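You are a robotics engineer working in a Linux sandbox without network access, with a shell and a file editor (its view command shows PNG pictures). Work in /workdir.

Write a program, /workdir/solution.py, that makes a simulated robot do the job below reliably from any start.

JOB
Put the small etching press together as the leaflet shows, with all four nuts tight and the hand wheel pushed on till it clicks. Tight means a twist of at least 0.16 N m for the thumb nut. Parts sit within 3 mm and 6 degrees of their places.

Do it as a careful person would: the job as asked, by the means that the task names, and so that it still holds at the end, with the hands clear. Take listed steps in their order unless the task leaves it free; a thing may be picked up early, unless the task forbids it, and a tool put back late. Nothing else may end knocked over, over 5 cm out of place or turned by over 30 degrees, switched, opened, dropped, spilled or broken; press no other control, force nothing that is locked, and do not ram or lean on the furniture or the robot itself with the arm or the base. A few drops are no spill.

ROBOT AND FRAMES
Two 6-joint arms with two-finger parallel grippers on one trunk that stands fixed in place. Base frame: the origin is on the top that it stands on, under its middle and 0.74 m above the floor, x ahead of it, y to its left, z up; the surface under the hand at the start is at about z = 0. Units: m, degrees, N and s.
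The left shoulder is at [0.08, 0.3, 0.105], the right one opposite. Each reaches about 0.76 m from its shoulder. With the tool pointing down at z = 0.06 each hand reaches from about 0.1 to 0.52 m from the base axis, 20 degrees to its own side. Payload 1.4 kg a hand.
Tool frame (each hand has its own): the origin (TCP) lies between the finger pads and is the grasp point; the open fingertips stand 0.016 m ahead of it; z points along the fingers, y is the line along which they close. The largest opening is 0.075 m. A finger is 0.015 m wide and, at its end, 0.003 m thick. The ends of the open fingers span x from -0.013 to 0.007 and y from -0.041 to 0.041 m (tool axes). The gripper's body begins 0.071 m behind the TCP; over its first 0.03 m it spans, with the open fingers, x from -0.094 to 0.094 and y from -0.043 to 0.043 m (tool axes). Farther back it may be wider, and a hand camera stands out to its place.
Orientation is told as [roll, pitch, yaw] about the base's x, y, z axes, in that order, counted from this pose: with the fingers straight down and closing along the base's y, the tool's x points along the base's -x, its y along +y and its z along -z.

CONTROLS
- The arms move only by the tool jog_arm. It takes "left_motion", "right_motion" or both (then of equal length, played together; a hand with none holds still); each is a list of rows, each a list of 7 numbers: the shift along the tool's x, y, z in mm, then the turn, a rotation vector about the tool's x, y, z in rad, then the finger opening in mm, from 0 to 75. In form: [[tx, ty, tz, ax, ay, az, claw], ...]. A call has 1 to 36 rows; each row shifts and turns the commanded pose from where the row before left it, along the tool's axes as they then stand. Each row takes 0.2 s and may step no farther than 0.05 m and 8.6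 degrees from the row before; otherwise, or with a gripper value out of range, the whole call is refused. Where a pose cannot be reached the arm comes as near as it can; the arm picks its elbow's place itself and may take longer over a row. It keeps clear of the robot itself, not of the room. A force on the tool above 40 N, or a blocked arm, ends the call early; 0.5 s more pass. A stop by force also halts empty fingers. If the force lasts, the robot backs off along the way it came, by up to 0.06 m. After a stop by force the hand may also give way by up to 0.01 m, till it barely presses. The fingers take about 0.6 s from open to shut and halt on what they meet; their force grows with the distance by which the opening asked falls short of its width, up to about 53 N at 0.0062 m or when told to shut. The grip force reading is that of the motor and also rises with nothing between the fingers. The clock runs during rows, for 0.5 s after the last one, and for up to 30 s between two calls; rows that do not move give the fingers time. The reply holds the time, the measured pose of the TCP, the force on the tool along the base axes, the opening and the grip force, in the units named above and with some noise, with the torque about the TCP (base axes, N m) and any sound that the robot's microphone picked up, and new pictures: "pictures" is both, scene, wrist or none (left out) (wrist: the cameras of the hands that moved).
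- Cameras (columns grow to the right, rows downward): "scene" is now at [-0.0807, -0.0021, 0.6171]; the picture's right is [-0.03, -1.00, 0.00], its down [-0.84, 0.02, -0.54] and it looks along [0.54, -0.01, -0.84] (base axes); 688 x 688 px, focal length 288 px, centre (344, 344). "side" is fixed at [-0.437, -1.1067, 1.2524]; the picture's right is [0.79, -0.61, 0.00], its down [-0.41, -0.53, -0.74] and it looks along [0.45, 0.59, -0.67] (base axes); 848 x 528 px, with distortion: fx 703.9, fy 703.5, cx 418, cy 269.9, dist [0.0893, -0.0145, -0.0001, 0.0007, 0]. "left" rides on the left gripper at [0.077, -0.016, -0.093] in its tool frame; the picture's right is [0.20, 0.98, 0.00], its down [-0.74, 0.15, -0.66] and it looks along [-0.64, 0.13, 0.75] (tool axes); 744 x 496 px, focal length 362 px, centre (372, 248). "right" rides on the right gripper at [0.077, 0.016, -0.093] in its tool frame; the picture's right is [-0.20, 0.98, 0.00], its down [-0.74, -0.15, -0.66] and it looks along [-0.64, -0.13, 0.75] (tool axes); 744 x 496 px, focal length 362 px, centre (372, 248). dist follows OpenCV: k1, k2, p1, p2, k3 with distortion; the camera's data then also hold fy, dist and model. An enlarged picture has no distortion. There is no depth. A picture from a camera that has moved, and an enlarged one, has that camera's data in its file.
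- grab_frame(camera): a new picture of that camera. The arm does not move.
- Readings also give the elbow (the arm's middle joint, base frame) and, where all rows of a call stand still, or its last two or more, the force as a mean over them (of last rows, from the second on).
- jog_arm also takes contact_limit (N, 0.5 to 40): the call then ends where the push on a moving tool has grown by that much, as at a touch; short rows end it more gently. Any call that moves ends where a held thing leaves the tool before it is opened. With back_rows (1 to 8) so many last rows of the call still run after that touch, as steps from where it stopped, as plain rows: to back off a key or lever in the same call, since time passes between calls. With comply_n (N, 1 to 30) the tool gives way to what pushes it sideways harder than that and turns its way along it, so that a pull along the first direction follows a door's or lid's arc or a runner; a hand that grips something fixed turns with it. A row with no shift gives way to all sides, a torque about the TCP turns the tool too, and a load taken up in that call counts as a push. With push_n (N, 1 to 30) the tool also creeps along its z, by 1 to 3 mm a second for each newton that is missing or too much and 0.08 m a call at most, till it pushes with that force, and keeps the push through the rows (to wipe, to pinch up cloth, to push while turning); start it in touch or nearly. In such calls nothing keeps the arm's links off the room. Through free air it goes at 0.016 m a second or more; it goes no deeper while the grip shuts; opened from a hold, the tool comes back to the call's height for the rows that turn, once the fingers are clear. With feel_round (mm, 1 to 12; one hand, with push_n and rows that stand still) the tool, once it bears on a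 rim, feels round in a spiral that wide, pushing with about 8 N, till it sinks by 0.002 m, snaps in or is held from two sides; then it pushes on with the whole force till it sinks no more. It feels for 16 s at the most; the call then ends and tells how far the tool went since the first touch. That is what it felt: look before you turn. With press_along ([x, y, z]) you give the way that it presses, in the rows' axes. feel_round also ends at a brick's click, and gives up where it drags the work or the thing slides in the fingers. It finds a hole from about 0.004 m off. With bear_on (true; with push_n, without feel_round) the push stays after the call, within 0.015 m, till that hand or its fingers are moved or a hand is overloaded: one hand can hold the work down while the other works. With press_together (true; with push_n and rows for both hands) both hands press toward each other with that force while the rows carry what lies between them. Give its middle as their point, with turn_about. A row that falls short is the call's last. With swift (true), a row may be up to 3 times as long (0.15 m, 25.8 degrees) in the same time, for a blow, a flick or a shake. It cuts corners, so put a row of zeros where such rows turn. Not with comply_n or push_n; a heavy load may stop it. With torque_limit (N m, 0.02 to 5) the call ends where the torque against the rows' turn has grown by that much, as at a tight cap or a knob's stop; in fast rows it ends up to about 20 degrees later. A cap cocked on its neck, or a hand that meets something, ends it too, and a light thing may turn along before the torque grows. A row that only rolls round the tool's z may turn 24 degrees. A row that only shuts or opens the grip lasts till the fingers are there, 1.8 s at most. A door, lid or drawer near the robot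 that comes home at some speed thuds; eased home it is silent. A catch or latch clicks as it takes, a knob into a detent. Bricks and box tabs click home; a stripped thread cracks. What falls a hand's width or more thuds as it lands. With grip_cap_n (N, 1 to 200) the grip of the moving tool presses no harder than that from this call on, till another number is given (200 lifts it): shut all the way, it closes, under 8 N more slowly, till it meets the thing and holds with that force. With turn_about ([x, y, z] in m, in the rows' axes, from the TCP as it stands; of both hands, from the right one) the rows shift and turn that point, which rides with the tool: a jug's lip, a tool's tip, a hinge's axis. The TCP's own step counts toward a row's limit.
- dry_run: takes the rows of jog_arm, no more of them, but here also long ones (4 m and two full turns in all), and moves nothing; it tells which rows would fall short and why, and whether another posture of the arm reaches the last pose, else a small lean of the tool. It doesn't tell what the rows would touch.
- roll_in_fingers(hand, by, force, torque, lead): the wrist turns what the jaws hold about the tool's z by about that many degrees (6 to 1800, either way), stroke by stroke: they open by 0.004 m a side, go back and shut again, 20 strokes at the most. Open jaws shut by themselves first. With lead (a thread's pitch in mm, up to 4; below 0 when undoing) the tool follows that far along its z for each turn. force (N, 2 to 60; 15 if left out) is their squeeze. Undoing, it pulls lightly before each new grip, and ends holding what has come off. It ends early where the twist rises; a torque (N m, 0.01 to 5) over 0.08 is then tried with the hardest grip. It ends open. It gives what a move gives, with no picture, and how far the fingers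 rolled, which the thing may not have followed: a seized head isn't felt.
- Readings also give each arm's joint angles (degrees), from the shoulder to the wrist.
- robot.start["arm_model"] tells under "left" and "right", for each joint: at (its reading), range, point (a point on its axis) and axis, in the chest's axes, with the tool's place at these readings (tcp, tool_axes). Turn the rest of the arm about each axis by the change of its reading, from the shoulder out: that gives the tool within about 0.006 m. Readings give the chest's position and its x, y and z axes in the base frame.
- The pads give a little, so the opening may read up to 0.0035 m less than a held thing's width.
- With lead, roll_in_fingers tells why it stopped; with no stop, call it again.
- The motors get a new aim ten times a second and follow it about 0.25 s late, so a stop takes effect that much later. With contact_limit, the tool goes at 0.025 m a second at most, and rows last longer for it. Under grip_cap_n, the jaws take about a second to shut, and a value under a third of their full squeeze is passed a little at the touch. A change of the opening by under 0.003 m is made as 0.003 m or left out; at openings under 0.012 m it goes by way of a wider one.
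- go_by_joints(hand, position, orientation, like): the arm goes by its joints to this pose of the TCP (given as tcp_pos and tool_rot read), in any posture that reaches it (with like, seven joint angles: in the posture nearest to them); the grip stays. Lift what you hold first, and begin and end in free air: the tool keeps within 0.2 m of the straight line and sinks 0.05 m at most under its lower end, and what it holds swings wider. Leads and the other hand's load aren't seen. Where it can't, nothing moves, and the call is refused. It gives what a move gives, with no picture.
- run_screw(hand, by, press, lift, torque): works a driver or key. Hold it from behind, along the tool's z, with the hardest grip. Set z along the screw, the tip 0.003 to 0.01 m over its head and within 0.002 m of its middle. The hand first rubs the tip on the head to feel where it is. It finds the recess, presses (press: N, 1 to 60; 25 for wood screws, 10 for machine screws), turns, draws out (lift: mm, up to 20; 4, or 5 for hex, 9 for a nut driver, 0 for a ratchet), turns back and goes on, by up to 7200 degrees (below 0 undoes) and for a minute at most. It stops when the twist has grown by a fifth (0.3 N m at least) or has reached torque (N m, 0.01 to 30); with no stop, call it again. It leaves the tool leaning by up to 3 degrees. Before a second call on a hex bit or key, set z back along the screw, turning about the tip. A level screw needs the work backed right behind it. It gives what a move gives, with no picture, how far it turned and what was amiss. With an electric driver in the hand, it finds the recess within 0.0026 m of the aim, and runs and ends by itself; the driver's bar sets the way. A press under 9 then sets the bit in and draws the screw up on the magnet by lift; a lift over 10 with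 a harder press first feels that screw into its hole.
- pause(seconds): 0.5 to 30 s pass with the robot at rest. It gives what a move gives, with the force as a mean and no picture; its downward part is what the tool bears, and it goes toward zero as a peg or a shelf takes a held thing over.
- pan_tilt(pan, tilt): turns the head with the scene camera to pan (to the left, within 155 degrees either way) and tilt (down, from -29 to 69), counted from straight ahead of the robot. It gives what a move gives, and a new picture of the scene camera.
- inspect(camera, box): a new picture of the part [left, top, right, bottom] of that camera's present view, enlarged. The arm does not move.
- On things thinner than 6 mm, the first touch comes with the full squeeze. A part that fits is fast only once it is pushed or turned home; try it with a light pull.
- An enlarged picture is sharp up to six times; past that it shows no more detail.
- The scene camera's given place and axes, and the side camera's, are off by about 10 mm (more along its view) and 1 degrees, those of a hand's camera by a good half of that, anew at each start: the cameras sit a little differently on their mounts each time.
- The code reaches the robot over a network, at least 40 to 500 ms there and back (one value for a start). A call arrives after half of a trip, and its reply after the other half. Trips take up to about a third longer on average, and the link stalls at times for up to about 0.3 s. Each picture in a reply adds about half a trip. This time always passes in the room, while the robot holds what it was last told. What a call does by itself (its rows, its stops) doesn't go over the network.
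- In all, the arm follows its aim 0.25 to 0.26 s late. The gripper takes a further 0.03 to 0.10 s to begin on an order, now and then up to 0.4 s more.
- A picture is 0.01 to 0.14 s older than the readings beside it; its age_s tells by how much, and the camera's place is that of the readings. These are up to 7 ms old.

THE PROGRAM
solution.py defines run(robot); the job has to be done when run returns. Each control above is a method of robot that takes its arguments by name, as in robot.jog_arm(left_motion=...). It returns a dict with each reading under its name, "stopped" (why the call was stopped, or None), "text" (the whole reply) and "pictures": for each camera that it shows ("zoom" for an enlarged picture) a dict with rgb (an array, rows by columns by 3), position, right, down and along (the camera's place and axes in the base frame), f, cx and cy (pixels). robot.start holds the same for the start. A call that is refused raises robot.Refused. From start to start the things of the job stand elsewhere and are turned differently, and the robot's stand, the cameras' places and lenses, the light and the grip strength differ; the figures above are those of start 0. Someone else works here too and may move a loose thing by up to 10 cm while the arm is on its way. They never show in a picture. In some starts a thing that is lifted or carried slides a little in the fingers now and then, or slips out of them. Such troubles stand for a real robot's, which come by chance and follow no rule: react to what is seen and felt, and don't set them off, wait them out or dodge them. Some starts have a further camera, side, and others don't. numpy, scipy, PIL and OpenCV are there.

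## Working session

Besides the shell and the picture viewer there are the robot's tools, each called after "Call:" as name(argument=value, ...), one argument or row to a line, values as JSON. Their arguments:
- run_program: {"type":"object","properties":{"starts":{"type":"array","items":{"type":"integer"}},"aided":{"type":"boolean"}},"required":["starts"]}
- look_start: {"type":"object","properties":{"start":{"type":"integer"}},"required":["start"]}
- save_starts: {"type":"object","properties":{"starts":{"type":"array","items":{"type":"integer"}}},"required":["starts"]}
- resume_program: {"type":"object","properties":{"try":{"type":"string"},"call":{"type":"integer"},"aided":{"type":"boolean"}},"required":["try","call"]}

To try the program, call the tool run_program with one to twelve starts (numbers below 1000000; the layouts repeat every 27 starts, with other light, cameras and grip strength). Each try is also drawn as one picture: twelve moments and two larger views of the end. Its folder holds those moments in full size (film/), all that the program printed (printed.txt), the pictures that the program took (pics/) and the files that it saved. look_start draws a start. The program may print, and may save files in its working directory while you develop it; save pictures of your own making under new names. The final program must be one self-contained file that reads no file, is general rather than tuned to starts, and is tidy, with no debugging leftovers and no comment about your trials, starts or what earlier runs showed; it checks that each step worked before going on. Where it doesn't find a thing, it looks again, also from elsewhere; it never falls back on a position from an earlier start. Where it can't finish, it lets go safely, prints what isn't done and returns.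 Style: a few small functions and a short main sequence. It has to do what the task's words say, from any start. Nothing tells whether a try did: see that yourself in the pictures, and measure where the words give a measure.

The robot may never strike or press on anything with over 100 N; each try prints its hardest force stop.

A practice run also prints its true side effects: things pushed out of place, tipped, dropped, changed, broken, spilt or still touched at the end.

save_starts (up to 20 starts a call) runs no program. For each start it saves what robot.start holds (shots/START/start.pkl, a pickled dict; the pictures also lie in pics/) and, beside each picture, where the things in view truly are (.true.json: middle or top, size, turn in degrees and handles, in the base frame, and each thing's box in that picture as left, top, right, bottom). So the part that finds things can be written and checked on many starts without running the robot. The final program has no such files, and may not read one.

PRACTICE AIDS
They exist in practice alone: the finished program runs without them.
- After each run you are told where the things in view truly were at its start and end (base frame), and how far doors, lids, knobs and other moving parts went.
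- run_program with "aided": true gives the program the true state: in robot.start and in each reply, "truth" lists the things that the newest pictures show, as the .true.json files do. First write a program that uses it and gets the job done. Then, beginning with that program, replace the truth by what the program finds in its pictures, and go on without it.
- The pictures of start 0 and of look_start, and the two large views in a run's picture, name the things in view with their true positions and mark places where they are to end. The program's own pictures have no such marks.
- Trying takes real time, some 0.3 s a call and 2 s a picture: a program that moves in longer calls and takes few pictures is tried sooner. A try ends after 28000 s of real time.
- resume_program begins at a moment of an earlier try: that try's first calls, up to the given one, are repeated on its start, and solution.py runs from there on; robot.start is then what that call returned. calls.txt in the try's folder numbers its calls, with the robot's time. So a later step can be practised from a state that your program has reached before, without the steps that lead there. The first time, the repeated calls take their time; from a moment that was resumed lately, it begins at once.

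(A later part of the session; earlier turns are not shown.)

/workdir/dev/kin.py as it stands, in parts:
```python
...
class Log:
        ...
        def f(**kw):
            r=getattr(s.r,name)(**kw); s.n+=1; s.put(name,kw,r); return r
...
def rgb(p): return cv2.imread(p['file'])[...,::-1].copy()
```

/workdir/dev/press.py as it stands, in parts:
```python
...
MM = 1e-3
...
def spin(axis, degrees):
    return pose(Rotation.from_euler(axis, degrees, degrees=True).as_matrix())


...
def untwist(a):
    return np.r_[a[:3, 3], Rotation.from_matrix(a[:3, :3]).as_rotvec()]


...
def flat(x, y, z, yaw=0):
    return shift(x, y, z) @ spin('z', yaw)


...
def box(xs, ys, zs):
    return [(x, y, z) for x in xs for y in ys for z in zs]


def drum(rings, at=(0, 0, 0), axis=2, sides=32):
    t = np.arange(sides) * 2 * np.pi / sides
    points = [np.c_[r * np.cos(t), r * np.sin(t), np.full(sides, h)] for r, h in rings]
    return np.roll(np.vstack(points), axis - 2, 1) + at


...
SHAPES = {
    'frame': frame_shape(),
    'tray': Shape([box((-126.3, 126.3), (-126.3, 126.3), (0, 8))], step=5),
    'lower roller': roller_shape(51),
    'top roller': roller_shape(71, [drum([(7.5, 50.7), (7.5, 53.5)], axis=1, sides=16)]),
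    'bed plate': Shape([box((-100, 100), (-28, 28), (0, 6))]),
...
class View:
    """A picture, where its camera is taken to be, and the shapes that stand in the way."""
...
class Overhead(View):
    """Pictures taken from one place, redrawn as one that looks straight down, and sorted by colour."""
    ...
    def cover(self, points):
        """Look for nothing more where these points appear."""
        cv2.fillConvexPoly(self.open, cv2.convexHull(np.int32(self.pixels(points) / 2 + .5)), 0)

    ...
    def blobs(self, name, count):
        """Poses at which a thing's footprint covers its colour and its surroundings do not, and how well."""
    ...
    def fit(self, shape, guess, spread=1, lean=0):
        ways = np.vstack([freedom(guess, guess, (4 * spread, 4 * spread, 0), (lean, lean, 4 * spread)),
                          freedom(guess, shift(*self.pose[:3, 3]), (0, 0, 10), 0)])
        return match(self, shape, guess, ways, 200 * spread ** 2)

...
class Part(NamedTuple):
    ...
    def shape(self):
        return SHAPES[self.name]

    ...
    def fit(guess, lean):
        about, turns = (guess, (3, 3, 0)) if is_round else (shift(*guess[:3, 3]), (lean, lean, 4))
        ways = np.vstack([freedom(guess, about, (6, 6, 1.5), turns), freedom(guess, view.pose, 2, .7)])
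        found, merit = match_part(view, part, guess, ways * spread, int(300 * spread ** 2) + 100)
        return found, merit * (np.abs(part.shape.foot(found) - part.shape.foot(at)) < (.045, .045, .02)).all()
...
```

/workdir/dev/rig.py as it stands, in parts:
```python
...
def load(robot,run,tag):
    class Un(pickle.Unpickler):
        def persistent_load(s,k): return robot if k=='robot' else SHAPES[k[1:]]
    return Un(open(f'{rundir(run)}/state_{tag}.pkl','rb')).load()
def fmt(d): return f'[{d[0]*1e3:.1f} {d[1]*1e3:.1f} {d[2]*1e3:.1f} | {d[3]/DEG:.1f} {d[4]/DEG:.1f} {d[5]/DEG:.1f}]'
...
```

Call:
run_program(
  starts=[243,245,247,257,260,268],
)

```text
start 243: the program ran to its end; ended at 2049 s after 996 calls; force stops 0; side effects: none; picture: runs/059_start243/film.png
truly, at the start (base frame, m): press frame middle [0.338, 0.038, 0.05], turned -142.0 degrees; lower roller middle [0.325, 0.25, 0.019], turned -93.0 degrees; bed plate middle [0.449, 0.314, 0.016], turned -93.0 degrees; felt pad middle [0.295, -0.19, 0.015], turned -90.0 degrees; top roller middle [0.32, 0.325, 0.019], turned -93.0 degrees; bearing bar middle [0.375, -0.17, 0.016], turned -90.0 degrees; bearing bar middle [0.44, -0.17, 0.016], turned -90.0 degrees; thumb nut middle [0.475, -0.396, 0.007], turned -137.0 degrees; thumb nut middle [0.355, -0.453, 0.007], turned 162.0 degrees; thumb nut middle [0.466, -0.269, 0.012], turned -141.0 degrees; thumb nut middle [0.4, -0.367, 0.009], turned 139.0 degrees; hand wheel middle [0.259, -0.312, 0.02], turned -92.0 degrees; roller tray middle [0.374, 0.318, 0.007], turned -93.0 degrees; fittings tray middle [0.365, -0.23, 0.008], turned -90.0 degrees; yellow t-shirt middle [0.603, -0.371, 0.032], its own corners (two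 of the hem, then the upper outer ends) [[0.524, -0.375, 0.001], [0.596, -0.367, 0.001], [0.652, -0.469, 0.001], [0.548, -0.294, 0.001]], the middle of its top edge [0.687, -0.393, 0.005], 21% lying open; fern print tea towel middle [0.614, 0.472, 0.029], its own corners [[0.506, 0.504, 0.001], [0.582, 0.408, 0.001], [0.649, 0.411, 0.001], [0.599, 0.562, 0.001]], 22% lying open
truly, at the end (base frame, m): press frame middle [0.216, -0.032, 0.05], turned -179.0 degrees; lower roller middle [0.215, -0.032, 0.025], turned -179.0 degrees; bed plate middle [0.217, -0.031, 0.042], turned -180.0 degrees; felt pad middle [0.217, -0.031, 0.047], turned 1.0 degrees; top roller middle [0.216, -0.023, 0.062], turned -179.0 degrees; bearing bar middle [0.215, 0.01, 0.078], turned -179.0 degrees; bearing bar middle [0.217, -0.073, 0.078], turned -179.0 degrees; thumb nut middle [0.189, 0.009, 0.095], turned -84.0 degrees; thumb nut middle [0.243, -0.072, 0.095], turned -142.0 degrees; thumb nut middle [0.241, 0.01, 0.095], turned -92.0 degrees; thumb nut middle [0.191, -0.073, 0.095], turned -88.0 degrees; hand wheel middle [0.214, 0.034, 0.062], turned -179.0 degrees; roller tray middle [0.374, 0.317, 0.007], turned -93.0 degrees; fittings tray middle [0.365, -0.23, 0.008], turned -90.0 degrees
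The press is put together.

start 245: the program ran to its end; ended at 2132 s after 1081 calls; force stops 0; side effects: none; picture: runs/059_start245/film.png
truly, at the start (base frame, m): press frame middle [0.415, -0.025, 0.05], turned -117.0 degrees; lower roller middle [0.327, 0.176, 0.019], turned -87.0 degrees; bed plate middle [0.443, 0.253, 0.016], turned -87.0 degrees; felt pad middle [0.295, -0.24, 0.015], turned -90.0 degrees; top roller middle [0.313, 0.251, 0.019], turned -87.0 degrees; bearing bar middle [0.375, -0.22, 0.016], turned -90.0 degrees; bearing bar middle [0.44, -0.22, 0.016], turned -90.0 degrees; thumb nut middle [0.407, -0.43, 0.007], turned -1.0 degrees; thumb nut middle [0.347, -0.445, 0.007], turned -149.0 degrees; thumb nut middle [0.379, -0.302, 0.012], turned -19.0 degrees; thumb nut middle [0.46, -0.47, 0.007], turned -155.0 degrees; hand wheel middle [0.186, -0.281, 0.015], turned 138.0 degrees; roller tray middle [0.368, 0.249, 0.007], turned -87.0 degrees; fittings tray middle [0.365, -0.28, 0.008], turned -90.0 degrees; yellow t-shirt middle [0.603, -0.421, 0.032], its own corners (two of the hem, then the upper outer ends) [[0.524, -0.425, 0.001], [0.596, -0.417, 0.001], [0.652, -0.519, 0.001], [0.548, -0.344, 0.001]], the middle of its top edge [0.687, -0.443, 0.005], 21% lying open; fern print tea towel middle [0.614, 0.422, 0.029], its own corners [[0.506, 0.454, 0.001], [0.582, 0.358, 0.001], [0.649, 0.361, 0.001], [0.599, 0.512, 0.001]], 22% lying open
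truly, at the end (base frame, m): press frame middle [0.231, -0.021, 0.05], turned 178.0 degrees; lower roller middle [0.232, -0.02, 0.025], turned 178.0 degrees; bed plate middle [0.23, -0.021, 0.042], turned -2.0 degrees; felt pad middle [0.231, -0.022, 0.047], turned 179.0 degrees; top roller middle [0.232, -0.012, 0.062], turned 178.0 degrees; bearing bar middle [0.233, 0.021, 0.078], turned 178.0 degrees; bearing bar middle [0.23, -0.062, 0.078], turned 178.0 degrees; thumb nut middle [0.207, 0.021, 0.095], turned 139.0 degrees; thumb nut middle [0.259, 0.02, 0.095], turned -78.0 degrees; thumb nut middle [0.204, -0.061, 0.095], turned 22.0 degrees; thumb nut middle [0.256, -0.062, 0.095], turned -88.0 degrees; hand wheel middle [0.234, 0.045, 0.062], turned -2.0 degrees; fittings tray middle [0.365, -0.28, 0.008], turned -90.0 degrees; roller tray middle [0.368, 0.249, 0.007], turned -87.0 degrees
The press is put together.

start 247: the program ran to its end; ended at 185 s after 200 calls; force stops 0; side effects: none; picture: runs/059_start247/film.png
truly, at the start (base frame, m): press frame middle [0.353, -0.067, 0.05], turned 136.0 degrees; lower roller middle [0.323, 0.137, 0.019], turned -89.0 degrees; bed plate middle [0.442, 0.209, 0.016], turned -89.0 degrees; felt pad middle [0.295, -0.29, 0.015], turned -90.0 degrees; top roller middle [0.312, 0.212, 0.019], turned -89.0 degrees; bearing bar middle [0.375, -0.27, 0.016], turned -90.0 degrees; bearing bar middle [0.44, -0.27, 0.016], turned -90.0 degrees; thumb nut middle [0.315, -0.446, 0.013], turned 15.0 degrees; thumb nut middle [0.328, -0.494, 0.007], turned 146.0 degrees; thumb nut middle [0.372, -0.551, 0.007], turned 41.0 degrees; thumb nut middle [0.355, -0.4, 0.012], turned -112.0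 degrees; hand wheel middle [0.208, -0.394, 0.015], turned 135.0 degrees; roller tray middle [0.367, 0.208, 0.007], turned -89.0 degrees; fern print tea towel middle [0.614, 0.372, 0.029], its own corners [[0.506, 0.404, 0.001], [0.582, 0.308, 0.001], [0.649, 0.311, 0.001], [0.599, 0.462, 0.001]], 22% lying open; fittings tray middle [0.365, -0.33, 0.008], turned -90.0 degrees; press leaflet middle [0.618, -0.082, 0.133], turned -89.0 degrees
truly, at the end (base frame, m): press frame middle [0.353, -0.067, 0.05], turned 136.0 degrees; lower roller middle [0.323, 0.137, 0.019], turned -89.0 degrees; bed plate middle [0.442, 0.209, 0.016], turned -89.0 degrees; felt pad middle [0.295, -0.29, 0.015], turned -90.0 degrees; top roller middle [0.312, 0.212, 0.019], turned -89.0 degrees; bearing bar middle [0.375, -0.27, 0.016], turned -90.0 degrees; bearing bar middle [0.44, -0.27, 0.016], turned -90.0 degrees; thumb nut middle [0.315, -0.446, 0.013], turned 15.0 degrees; thumb nut middle [0.328, -0.494, 0.007], turned 146.0 degrees; thumb nut middle [0.372, -0.551, 0.007], turned 41.0 degrees; thumb nut middle [0.355, -0.4, 0.012], turned -112.0 degrees; hand wheel middle [0.208, -0.394, 0.015], turned 135.0 degrees; fittings tray middle [0.365, -0.33, 0.008], turned -90.0 degrees
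the frame is not to be seen; looking again
the frame is not to be seen; looking again
the frame is not to be seen; looking again
the frame is not to be seen; looking again
the frame is not to be seen; looking again
the frame is not to be seen; looking again
the frame is not to be seen; looking again
the frame is not to be seen; looking again
the frame is not to be seen; looking again
the frame is not to be seen; looking again
the frame is not to be seen; looking again
the frame is not to be seen; looking again
Stopped: the frame is not to be seen. Not done: lower roller, bed plate, felt, top roller, bearing bar, bearing bar, thumb nut, thumb nut, thumb nut, thumb nut, hand wheel.

start 257: the program ran to its end; ended at 2915 s after 1358 calls; force stops 0; side effects: none; picture: runs/059_start257/film.png
truly, at the start (base frame, m): press frame middle [0.361, 0.091, 0.05], turned 102.0 degrees; lower roller middle [0.328, 0.294, 0.019], turned -88.0 degrees; bed plate middle [0.445, 0.369, 0.016], turned -88.0 degrees; felt pad middle [0.295, -0.14, 0.015], turned -90.0 degrees; top roller middle [0.316, 0.369, 0.019], turned -88.0 degrees; bearing bar middle [0.375, -0.12, 0.016], turned -90.0 degrees; bearing bar middle [0.44, -0.12, 0.016], turned -90.0 degrees; thumb nut middle [0.41, -0.198, 0.012], turned 28.0 degrees; thumb nut middle [0.258, -0.334, 0.007], turned -159.0 degrees; thumb nut middle [0.463, -0.288, 0.012], turned -122.0 degrees; thumb nut middle [0.378, -0.359, 0.007], turned 138.0 degrees; hand wheel middle [0.228, -0.261, 0.015], turned -46.0 degrees; roller tray middle [0.37, 0.366, 0.007], turned -88.0 degrees; fittings tray middle [0.365, -0.18, 0.008], turned -90.0 degrees; yellow t-shirt middle [0.603, -0.321, 0.032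], its own corners (two of the hem, then the upper outer ends) [[0.524, -0.325, 0.001], [0.596, -0.317, 0.001], [0.652, -0.419, 0.001], [0.548, -0.244, 0.001]], the middle of its top edge [0.687, -0.343, 0.005], 21% lying open; press leaflet middle [0.62, 0.09, 0.133], turned -90.0 degrees
truly, at the end (base frame, m): press frame middle [0.206, 0.038, 0.05], turned -178.0 degrees; lower roller middle [0.206, 0.037, 0.025], turned -178.0 degrees; bed plate middle [0.207, 0.037, 0.042], turned -178.0 degrees; felt pad middle [0.206, 0.038, 0.047], turned 1.0 degrees; top roller middle [0.206, 0.046, 0.062], turned -178.0 degrees; bearing bar middle [0.207, -0.003, 0.078], turned 2.0 degrees; bearing bar middle [0.205, 0.079, 0.078], turned -178.0 degrees; thumb nut middle [0.182, -0.004, 0.095], turned 34.0 degrees; thumb nut middle [0.179, 0.078, 0.095], turned -153.0 degrees; thumb nut middle [0.231, 0.079, 0.095], turned -164.0 degrees; thumb nut middle [0.233, -0.003, 0.095], turned -144.0 degrees; hand wheel middle [0.204, 0.103, 0.062], turned 1.0 degrees; roller tray middle [0.37, 0.366, 0.007], turned -88.0 degrees
the felt is not where it was; looking again
The press is put together.

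start 260: the program ran to its end; ended at 2348 s after 1026 calls; force stops 0; side effects: none; picture: runs/059_start260/film.png
truly, at the start (base frame, m): press frame middle [0.338, 0.011, 0.05], turned -9.0 degrees; lower roller middle [0.323, 0.173, 0.019], turned -89.0 degrees; bed plate middle [0.441, 0.246, 0.016], turned -89.0 degrees; felt pad middle [0.295, -0.24, 0.015], turned -90.0 degrees; top roller middle [0.312, 0.248, 0.019], turned -89.0 degrees; bearing bar middle [0.375, -0.22, 0.016], turned -90.0 degrees; bearing bar middle [0.44, -0.22, 0.016], turned -90.0 degrees; thumb nut middle [0.417, -0.32, 0.012], turned 83.0 degrees; thumb nut middle [0.382, -0.476, 0.007], turned 94.0 degrees; thumb nut middle [0.401, -0.389, 0.012], turned -140.0 degrees; thumb nut middle [0.358, -0.317, 0.012], turned -173.0 degrees; hand wheel middle [0.26, -0.364, 0.02], turned -113.0 degrees; fittings tray middle [0.365, -0.28, 0.008], turned -90.0 degrees; roller tray middle [0.366, 0.244, 0.007], turned -89.0 degrees; yellow t-shirt middle [0.603, -0.421, 0.032], its own corners (two of the hem, then the upper outer ends) [[0.524, -0.425, 0.001], [0.596, -0.417, 0.001], [0.652, -0.519, 0.001], [0.548, -0.344, 0.001]], the middle of its top edge [0.687, -0.443, 0.005], 21% lying open; fern print tea towel middle [0.614, 0.422, 0.029], its own corners [[0.506, 0.454, 0.001], [0.582, 0.358, 0.001], [0.649, 0.361, 0.001], [0.599, 0.512, 0.001]], 22% lying open
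truly, at the end (base frame, m): press frame middle [0.207, -0.04, 0.05], turned 178.0 degrees; lower roller middle [0.206, -0.039, 0.025], turned 178.0 degrees; bed plate middle [0.207, -0.04, 0.042], turned -2.0 degrees; felt pad middle [0.207, -0.039, 0.047], turned 178.0 degrees; top roller middle [0.207, -0.031, 0.062], turned 179.0 degrees; bearing bar middle [0.208, 0.002, 0.078], turned 178.0 degrees; bearing bar middle [0.206, -0.08, 0.078], turned 178.0 degrees; thumb nut middle [0.234, 0.0, 0.095], turned -177.0 degrees; thumb nut middle [0.232, -0.082, 0.095], turned 168.0 degrees; thumb nut middle [0.18, -0.08, 0.095], turned 171.0 degrees; thumb nut middle [0.183, 0.002, 0.095], turned -79.0 degrees; hand wheel middle [0.209, 0.027, 0.062], turned 178.0 degrees; fittings tray middle [0.365, -0.28, 0.008], turned -90.0 degrees
The press is put together.

start 268: the program ran to its end; ended at 2418 s after 1147 calls; force stops 0; side effects: none; picture: runs/059_start268/film.png
truly, at the start (base frame, m): press frame middle [0.374, -0.035, 0.05], turned -19.0 degrees; lower roller middle [0.32, 0.19, 0.019], turned -90.0 degrees; bed plate middle [0.44, 0.26, 0.016], turned -90.0 degrees; felt pad middle [0.295, -0.24, 0.015], turned -90.0 degrees; top roller middle [0.31, 0.265, 0.019], turned -90.0 degrees; bearing bar middle [0.375, -0.22, 0.016], turned -90.0 degrees; bearing bar middle [0.44, -0.22, 0.016], turned -90.0 degrees; thumb nut middle [0.468, -0.306, 0.012], turned 29.0 degrees; thumb nut middle [0.452, -0.429, 0.007], turned -27.0 degrees; thumb nut middle [0.333, -0.434, 0.007], turned 172.0 degrees; thumb nut middle [0.268, -0.489, 0.007], turned -112.0 degrees; hand wheel middle [0.281, -0.343, 0.02], turned 1.0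 degrees; roller tray middle [0.365, 0.26, 0.007], turned -90.0 degrees; fittings tray middle [0.365, -0.28, 0.008], turned -90.0 degrees; yellow t-shirt middle [0.603, -0.421, 0.032], its own corners (two of the hem, then the upper outer ends) [[0.524, -0.425, 0.001], [0.596, -0.417, 0.001], [0.652, -0.519, 0.001], [0.548, -0.344, 0.001]], the middle of its top edge [0.687, -0.443, 0.005], 21% lying open; fern print tea towel middle [0.614, 0.422, 0.029], its own corners [[0.506, 0.454, 0.001], [0.582, 0.358, 0.001], [0.649, 0.361, 0.001], [0.599, 0.512, 0.001]], 22% lying open
truly, at the end (base frame, m): press frame middle [0.22, -0.028, 0.05], turned 177.0 degrees; lower roller middle [0.22, -0.027, 0.025], turned 177.0 degrees; bed plate middle [0.219, -0.029, 0.042], turned -3.0 degrees; felt pad middle [0.219, -0.027, 0.047], turned 178.0 degrees; top roller middle [0.22, -0.019, 0.062], turned 177.0 degrees; bearing bar middle [0.222, 0.014, 0.078], turned 177.0 degrees; bearing bar middle [0.218, -0.068, 0.078], turned 177.0 degrees; thumb nut middle [0.192, -0.068, 0.095], turned 57.0 degrees; thumb nut middle [0.244, -0.07, 0.095], turned 67.0 degrees; thumb nut middle [0.196, 0.014, 0.095], turned -72.0 degrees; thumb nut middle [0.248, 0.012, 0.095], turned 9.0 degrees; hand wheel middle [0.223, 0.038, 0.062], turned -2.0 degrees; fittings tray middle [0.365, -0.28, 0.008], turned -90.0 degrees; roller tray middle [0.365, 0.26, 0.007], turned -90.0 degrees
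The press is put together.
```

```bash
cd /workdir; mkdir -p keep/247; cp runs/059_start247/pics/* keep/247/; ls keep/247 | grep png | head -14 | tr '\n' ' '; cd dev; cat > f247.py <<'EOF'
import sys,json,glob; sys.path.insert(0,'/workdir/dev')
from rig import *
def pic(f):
    j=json.load(open(f[:-4]+'.json')); j['rgb']=cv2.imread(f)[...,::-1].copy(); return j
def table(d,k=0):
    z=sorted(glob.glob(d+'/*_zoom.png'),key=lambda p:int(p.split('/')[-1].split('_')[0]))[3*k:3*k+3]
    t=Overhead([View(pic(f)) for f in z])
    for y in (.3,-.3):
        for piece in (drum([(45, 0), (45, 150)]), box((-35, 35), (-100, 100), (0,))): t.cover(MM*np.array(piece)+(.08,y,0))
    return t
PAL={'table':(230,210,170),'shade':(60,40,40),'brown':(150,80,50),'blue':(0,0,255),'grey':(128,128,128),'green':(0,160,0),'white':(255,255,255),'brass':(255,200,0),'red':(255,0,0)}
def classes(t):
    im=np.zeros(t.colours.shape+(3,),np.uint8)
    for k,c in PAL.items(): im[t.colours==k]=c
    return cv2.resize(im,t.rgb.shape[1::-1],interpolation=cv2.INTER_NEAREST)
if __name__=='__main__':
    t=table('/workdir/keep/247')
    B=list(t.blobs('frame',2)); print([(fmt(untwist(a)),round(float(m),2)) for a,m in B])
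    for a,_ in B:
        for turn in (0,-25,25):
            s,sc=t.fit(SHAPES['frame'],a@spin('z',turn),2); print(fmt(untwist(s)),round(sc,2))
    s,sc=t.fit(SHAPES['frame'],flat(.353,-.067,0,136),3); print('from truth',fmt(untwist(s)),round(sc,2))
    cv2.imwrite('/tmp/m.png',np.vstack([t.rgb,classes(t)])[...,::-1])
EOF
python3 f247.py
```

```text
000_left.png 000_right.png 000_scene.png 000_side.png 003_left.png 007_right.png 011_scene.png 012_zoom.png 013_zoom.png 014_zoom.png 029_scene.png 030_zoom.png 031_zoom.png 032_zoom.png [('[109.6 -466.4 0.0 | 0.0 0.0 110.0]', 0.61), ('[119.3 452.9 0.0 | 0.0 0.0 70.0]', 0.6)]
[104.9 -453.6 -28.3 | 0.0 0.0 114.4] 0.24
[109.4 -464.6 -20.6 | 0.0 0.0 112.9] 0.2
[102.5 -481.4 -10.0 | 0.0 0.0 111.6] 0.15
[109.6 446.3 -22.5 | 0.0 0.0 73.0] 0.21
[112.9 457.3 -6.4 | 0.0 0.0 71.9] 0.18
[118.6 441.1 -22.7 | 0.0 0.0 79.4] 0.2
from truth [347.0 -76.0 0.2 | 0.0 0.0 135.0] 0.79
```

View /tmp/m.png

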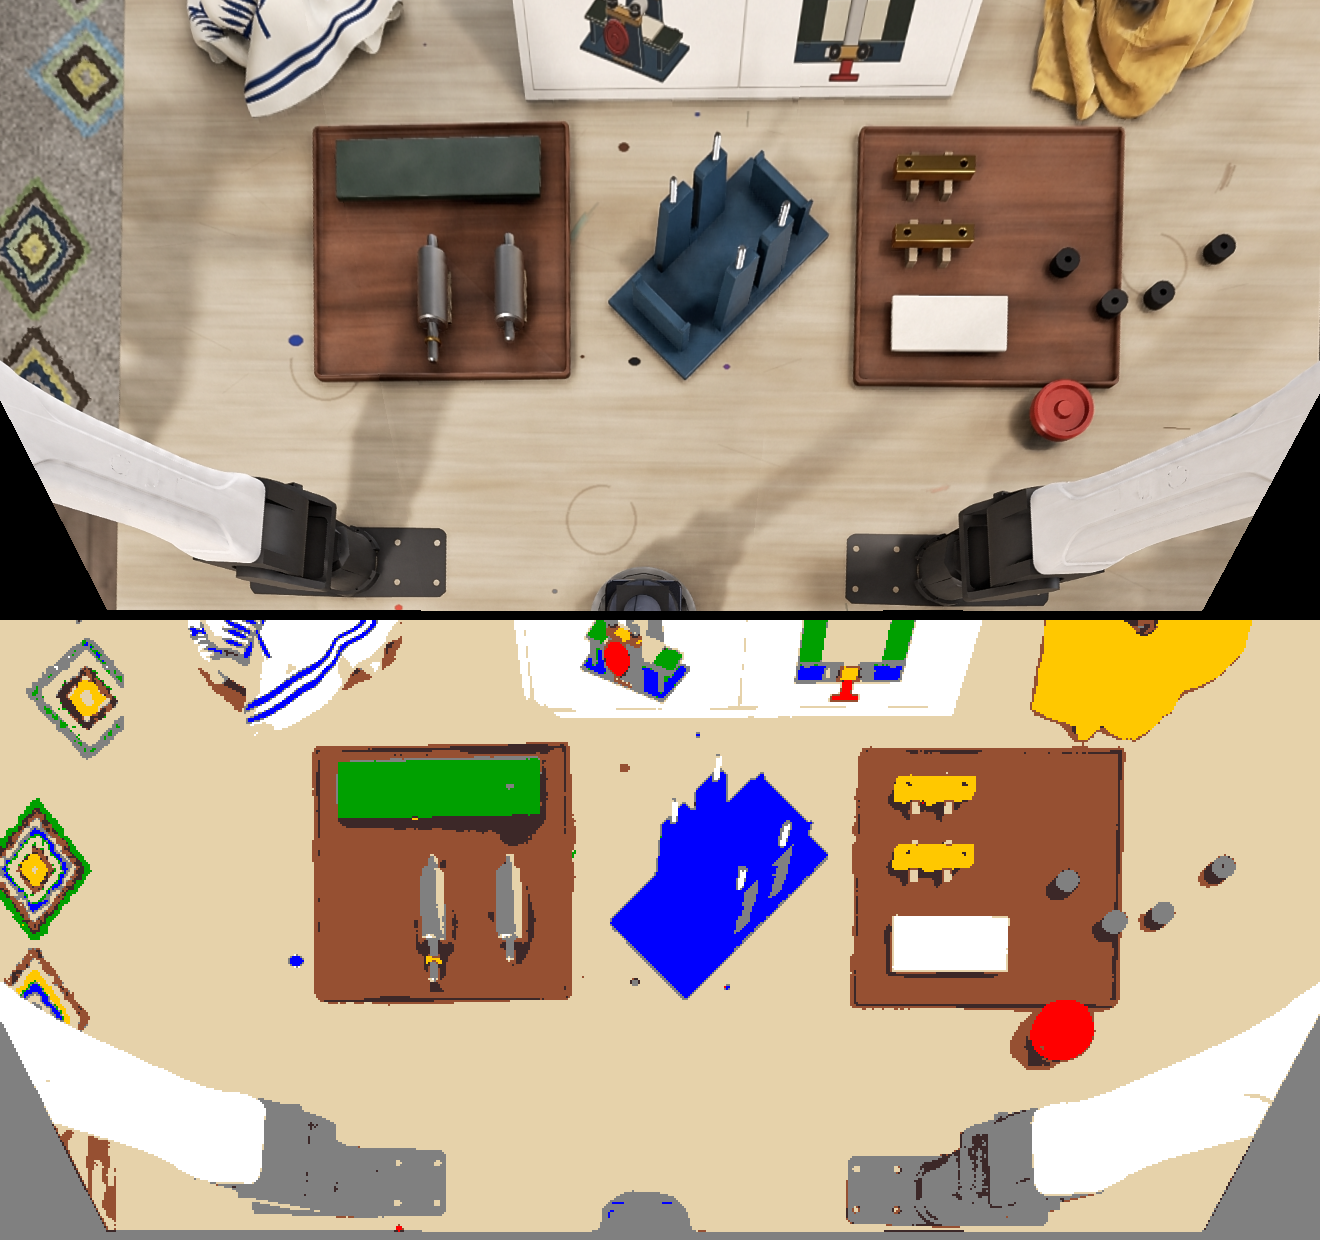

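```bash
cd /workdir; ls; ls dev | head -80
```

```text
dev
keep
pics
runs
shots
solution.py
start0
__pycache__
a1.py
bar1.py
bar2.py
bar3.py
bar4.py
bd.py
bed1.py
bed2.py
bfit.py
bt.py
bt2.py
bt3.py
bt4.py
bt5.py
bt6.py
build.py
c1.py
cal.py
cl.py
cmpg.py
crop.py
d1.py
d2.py
dip.py
dr.py
drop1.py
e.py
ed.py
endchk.py
ends.txt
f1.pkl
f1.py
f2.pkl
f2.py
f218.py
f247.py
f3.py
f4.py
fb.py
fd.py
fe.py
final.py
flip1.py
flip2.py
fm.py
fm2.py
fq.py
fs.py
full.py
fz.py
hf.py
hs.py
hz.py
inj.py
k1.py
k2.py
k3.py
kin.py
lay.py
lay2.py
lg.py
lv.py
ly.py
mir.py
mot.py
mv.py
nuty.py
odd.py
off.py
old26
old28
old32
old33
old34
old37
old38
old41
old43
old47
```

```bash
cd /workdir/dev; cat p_4find.py; cat f247.py
```

```text
# ---------------------------------------------------------------- finding things

# Against the table's: log of red to green, of blue to green and of brightness; then how far each strays.
COLOURS = {
    'table': (0, 0, -.15, .08, .06, .25), 'shade': (.2, -.1, -1.8, .2, .16, .5), 'brown': (.3, -.09, -.85, .13, .09, .4),
    'blue': (-.49, .41, -1.25, .22, .15, .6), 'grey': (-.06, .12, -1.1, .1, .08, .7),
    'green': (-.24, 0, -1, .1, .1, .45), 'white': (-.07, .13, .3, .08, .07, .2),
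    'brass': (.15, -.6, -.5, .15, .25, .8), 'red': (.78, .06, -.55, .3, .12, .6),
}
LOOKS = {  # the sets of colours that it may show, the height at which it lies, and the height of its middle
    'frame': (['blue', 'blue green white'], 0, .02), 'tray': (['brown shade green white brass red'], 0, .01),
    'bed plate': (['green'], .013, .016), 'felt': (['white'], .013, .015), 'hand wheel': (['red'], .003, .025),
    'bearing bar': (['brass'], .016, .022), 'lower roller': (['grey', 'grey white table'], .019, .019),
    'thumb nut': (['grey', 'grey shade'], .003, .011),
}
ROUND = {'thumb nut': .8, 'hand wheel': .7}  # a poorer fit than this may mean that it does not stand upright
TABLE = np.dstack(np.meshgrid(np.arange(.62, 0, -MM), np.arange(.64, -.68, -MM), 0, indexing='ij'))


def ways_to_lie(name, at):
    """How else a part may lie there: upright, propped on something, tipped over, on its side or upside down."""
    if name in ROUND:
        tilts = [(0, 0), (180, 0), *itertools.product((26, 46, 90), range(0, 360, 45))]
        turns = [spin('z', turn) @ spin('x', tilt) @ spin('z', -turn) for tilt, turn in tilts]
    else:
        tilts = itertools.product((0, -15, 15), range(0, 360, 90)) if name == 'bearing bar' else [(0, 0), (0, -9), (0, 9)]
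        turns = [spin('ZYX', (yaw_of(at), *tilt)) for tilt in tilts]
    return [SHAPES[name].laid(turn, SHAPES[name].foot(at)) for turn in turns]


class Overhead(View):
    """Pictures taken from one place, redrawn as one that looks straight down, and sorted by colour."""

    def __init__(self, views):
        eye, rgb = views[0].pose[:3, 3], np.zeros(TABLE.shape, np.uint8)
        for view in views:
            cv2.remap(view.rgb, np.float32(view.pixels(TABLE)), None, cv2.INTER_LINEAR, rgb, cv2.BORDER_TRANSPARENT)
        cy, cx, _ = (TABLE[0, 0] - eye) / MM + .5
        super().__init__(dict(rgb=rgb, f=eye[2] / MM, cx=cx, cy=cy), flat(*eye, -90) @ spin('x', 180))
        red, green, blue = np.log(self.smooth[::2, ::2] + 3).transpose(2, 0, 1)
        tint, self.open = np.dstack([red - green, blue - green, (red + green + blue) / 3]), rgb[::2, ::2].max(2)
        shown = tint[self.open > 0]
        tint -= np.median(shown[shown[:, 2] > np.quantile(shown[:, 2], .6)], 0)
        costs = [(((tint - c[:3]) / c[3:]) ** 2 / 2 + np.log(c[3:])).sum(2) for c in COLOURS.values()]
        self.colours = np.array(list(COLOURS))[np.argmin(costs, 0)]

    def cells(self, points):
        return tuple(np.clip(np.int32(self.pixels(points) / 2 + .5)[..., ::-1], 0, np.subtract(self.open.shape, 1)).T)

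    def cover(self, points):
        """Look for nothing more where these points appear."""
        cv2.fillConvexPoly(self.open, cv2.convexHull(np.int32(self.pixels(points) / 2 + .5)), 0)

    def sunk(self, seen, height):
        """A pose set upright and moved along the line of sight to a height."""
        eye = self.pose[:3, 3]
        return flat(*eye + (seen[:3, 3] - eye) * (eye[2] - height) / (eye[2] - seen[2, 3]), yaw_of(seen))

    def blobs(self, name, count):
        """Poses at which a thing's footprint covers its colour and its surroundings do not, and how well."""
        (colours, height, middle), corners, merits = LOOKS[name], SHAPES[name].corners, []
        size, eye = int(norm(corners[:, :2], axis=1).max() / .002) + 6, self.pose[:3, 3]
        patches = [np.float32(np.isin(self.colours, some.split())) for some in colours]
        for yaw in range(0, 180, 10):
            inside = np.zeros((2 * size + 1,) * 2, np.float32)
            outline = size - apply(spin('z', yaw), corners)[:, 1::-1] / .002
            cv2.fillConvexPoly(inside, cv2.convexHull(np.int32(outline.round())), 1)
            ring = cv2.dilate(inside, np.ones((9, 9))) - inside
            kernel = inside / inside.sum() - ring / ring.sum()
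            merits.append(np.max([cv2.filter2D(patch, -1, kernel) for patch in patches], 0))
        places = eye + (TABLE[::2, ::2] - eye) * (eye[2] - middle) / (self.f * MM)
        merit = np.max(merits, 0) * (self.open > 0) * (np.abs(places[..., :2] - (.3, 0)) < (.24, .62)).all(2)
        for _ in range(count):
            cell = np.unravel_index(merit.argmax(), merit.shape)
            if merit[cell] > .15:
                yield flat(*places[cell][:2], height, 10 * np.argmax([m[cell] for m in merits])), merit[cell]
            merit[norm(places - places[cell], axis=2) < size * .0015] = 0

    def fit(self, shape, guess, spread=1, lean=0):
        ways = np.vstack([freedom(guess, guess, (4 * spread, 4 * spread, 0), (lean, lean, 4 * spread)),
                          freedom(guess, shift(*self.pose[:3, 3]), (0, 0, 10), 0)])
        return match(self, shape, guess, ways, 200 * spread ** 2)

    def trays(self):
        fits = [best(self.fit(SHAPES['tray'], guess @ spin('z', turn), 2) for turn in (0, 30, -30))
                for guess, _ in self.blobs('tray', 3)]
        return [self.sunk(seen, 0) for seen, score in fits if score > .5]

    def clutter(self, tray):
        """The points in a tray at which something other than its floor shows."""
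        points = apply(tray, MM * np.array(box(range(-110, 111, 4), range(-110, 111, 4), (10,))))
        return points[~np.isin(self.colours[self.cells(points)], ('brown', 'shade'))]

    def find(self, name, count):
        """The likeliest poses of a kind of part, by colour and edges together."""
        shape, nut, fits, found = SHAPES[name], name == 'thumb nut', [], []
        for guess, merit in self.blobs(name, count and count + 4):
            seen, score = self.fit(shape, guess)
            if score < ROUND.get(name, .6) and merit > .3 * (name not in ROUND):
                seen, score = best([(seen, score + .05)] + [self.fit(shape, at, 1, 6) for at in ways_to_lie(name, guess)])
            fits.append((seen, merit + score))
        for seen, merit in sorted(fits, key=lambda fit: -fit[1]):
            leaflet = name == 'felt' and seen[0, 3] > .5  # it is as white, and stands at the back
            free = self.open[self.cells(apply(seen, shape.corners.mean(0)))] and not leaflet
            if free and merit > (1.4 if nut else 1.2) and len(found) < count:
                self.cover(apply(seen, shape.corners))
                found.append(self.sunk(shape.laid(upright(seen), shape.foot(seen)), LOOKS[name][1]))
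        return found

    def parts(self, names):
        """The poses of these parts by their names. The top roller is told by its brass collar."""
        kinds = [name.replace('top', 'lower') for name in names]
        found = {name: self.find(name, kinds.count(name)) for name in LOOKS if name not in ('frame', 'tray')}
        collar = MM * np.array(box(range(-8, 9, 2), range(48, 58, 2), (5,)))
        rollers, found['lower roller'], found['top roller'] = found['lower roller'], [], []
        for at in rollers:
            ends = (at, at @ spin('z', 180))
            at, brass = best((end, (self.colours[self.cells(apply(end, collar))] == 'brass').sum()) for end in ends)
            found['top roller' if brass > 3 else 'lower roller'].append(at)
        return {name: places if len(places) <= names.count(name) else [] for name, places in found.items()}


def label_side(view, frame):
    """How much more of the yellow WHEEL SIDE label lies on the blue base toward the frame's +y than toward its -y."""
    points = MM * np.array(box(range(-20, 21, 2), (50.5, -50.5), (6.8,)))
    points = points[~SHAPES['frame'].hides(apply(inv(frame), view.pose[:3, 3]), points)]
    cells = np.int32(view.pixels(apply(frame, points)).round())
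    shown = ((cells >= 0) & (cells < view.size)).all(1)
    red, _, blue = view.smooth[cells[shown, 1], cells[shown, 0]].T
    return np.sign(red - blue) @ np.sign(points[shown, 1])


def head_view(robot, arms):
    """The table in three enlarged pictures of the head's camera, without the shoulders."""
    scene, tiles = View(robot.pan_tilt(pan=0, tilt=57)['pictures']['scene']), []
    for y in (.38, -.02, -.42):
        half = .4 * scene.f
        middle = np.clip(scene.pixels(np.array([.27, y, 0])), half, scene.size - half)
        tiles.append(robot.inspect(camera='scene', box=np.int32([*middle - half, *middle + half]).tolist()))
    table = Overhead([View(tile['pictures']['zoom']) for tile in tiles])
    for arm in arms:
        for piece in (drum([(45, 0), (45, 150)]), box((-35, 35), (-100, 100), (0,))):
            table.cover(MM * np.array(piece) + arm.points[0] * (1, 1, 0))
    return table


import sys,json,glob; sys.path.insert(0,'/workdir/dev')
from rig import *
def pic(f):
    j=json.load(open(f[:-4]+'.json')); j['rgb']=cv2.imread(f)[...,::-1].copy(); return j
def table(d,k=0):
    z=sorted(glob.glob(d+'/*_zoom.png'),key=lambda p:int(p.split('/')[-1].split('_')[0]))[3*k:3*k+3]
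    t=Overhead([View(pic(f)) for f in z])
    for y in (.3,-.3):
        for piece in (drum([(45, 0), (45, 150)]), box((-35, 35), (-100, 100), (0,))): t.cover(MM*np.array(piece)+(.08,y,0))
    return t
PAL={'table':(230,210,170),'shade':(60,40,40),'brown':(150,80,50),'blue':(0,0,255),'grey':(128,128,128),'green':(0,160,0),'white':(255,255,255),'brass':(255,200,0),'red':(255,0,0)}
def classes(t):
    im=np.zeros(t.colours.shape+(3,),np.uint8)
    for k,c in PAL.items(): im[t.colours==k]=c
    return cv2.resize(im,t.rgb.shape[1::-1],interpolation=cv2.INTER_NEAREST)
if __name__=='__main__':
    t=table('/workdir/keep/247')
    B=list(t.blobs('frame',2)); print([(fmt(untwist(a)),round(float(m),2)) for a,m in B])
    for a,_ in B:
        for turn in (0,-25,25):
            s,sc=t.fit(SHAPES['frame'],a@spin('z',turn),2); print(fmt(untwist(s)),round(sc,2))
    s,sc=t.fit(SHAPES['frame'],flat(.353,-.067,0,136),3); print('from truth',fmt(untwist(s)),round(sc,2))
    cv2.imwrite('/tmp/m.png',np.vstack([t.rgb,classes(t)])[...,::-1])
```

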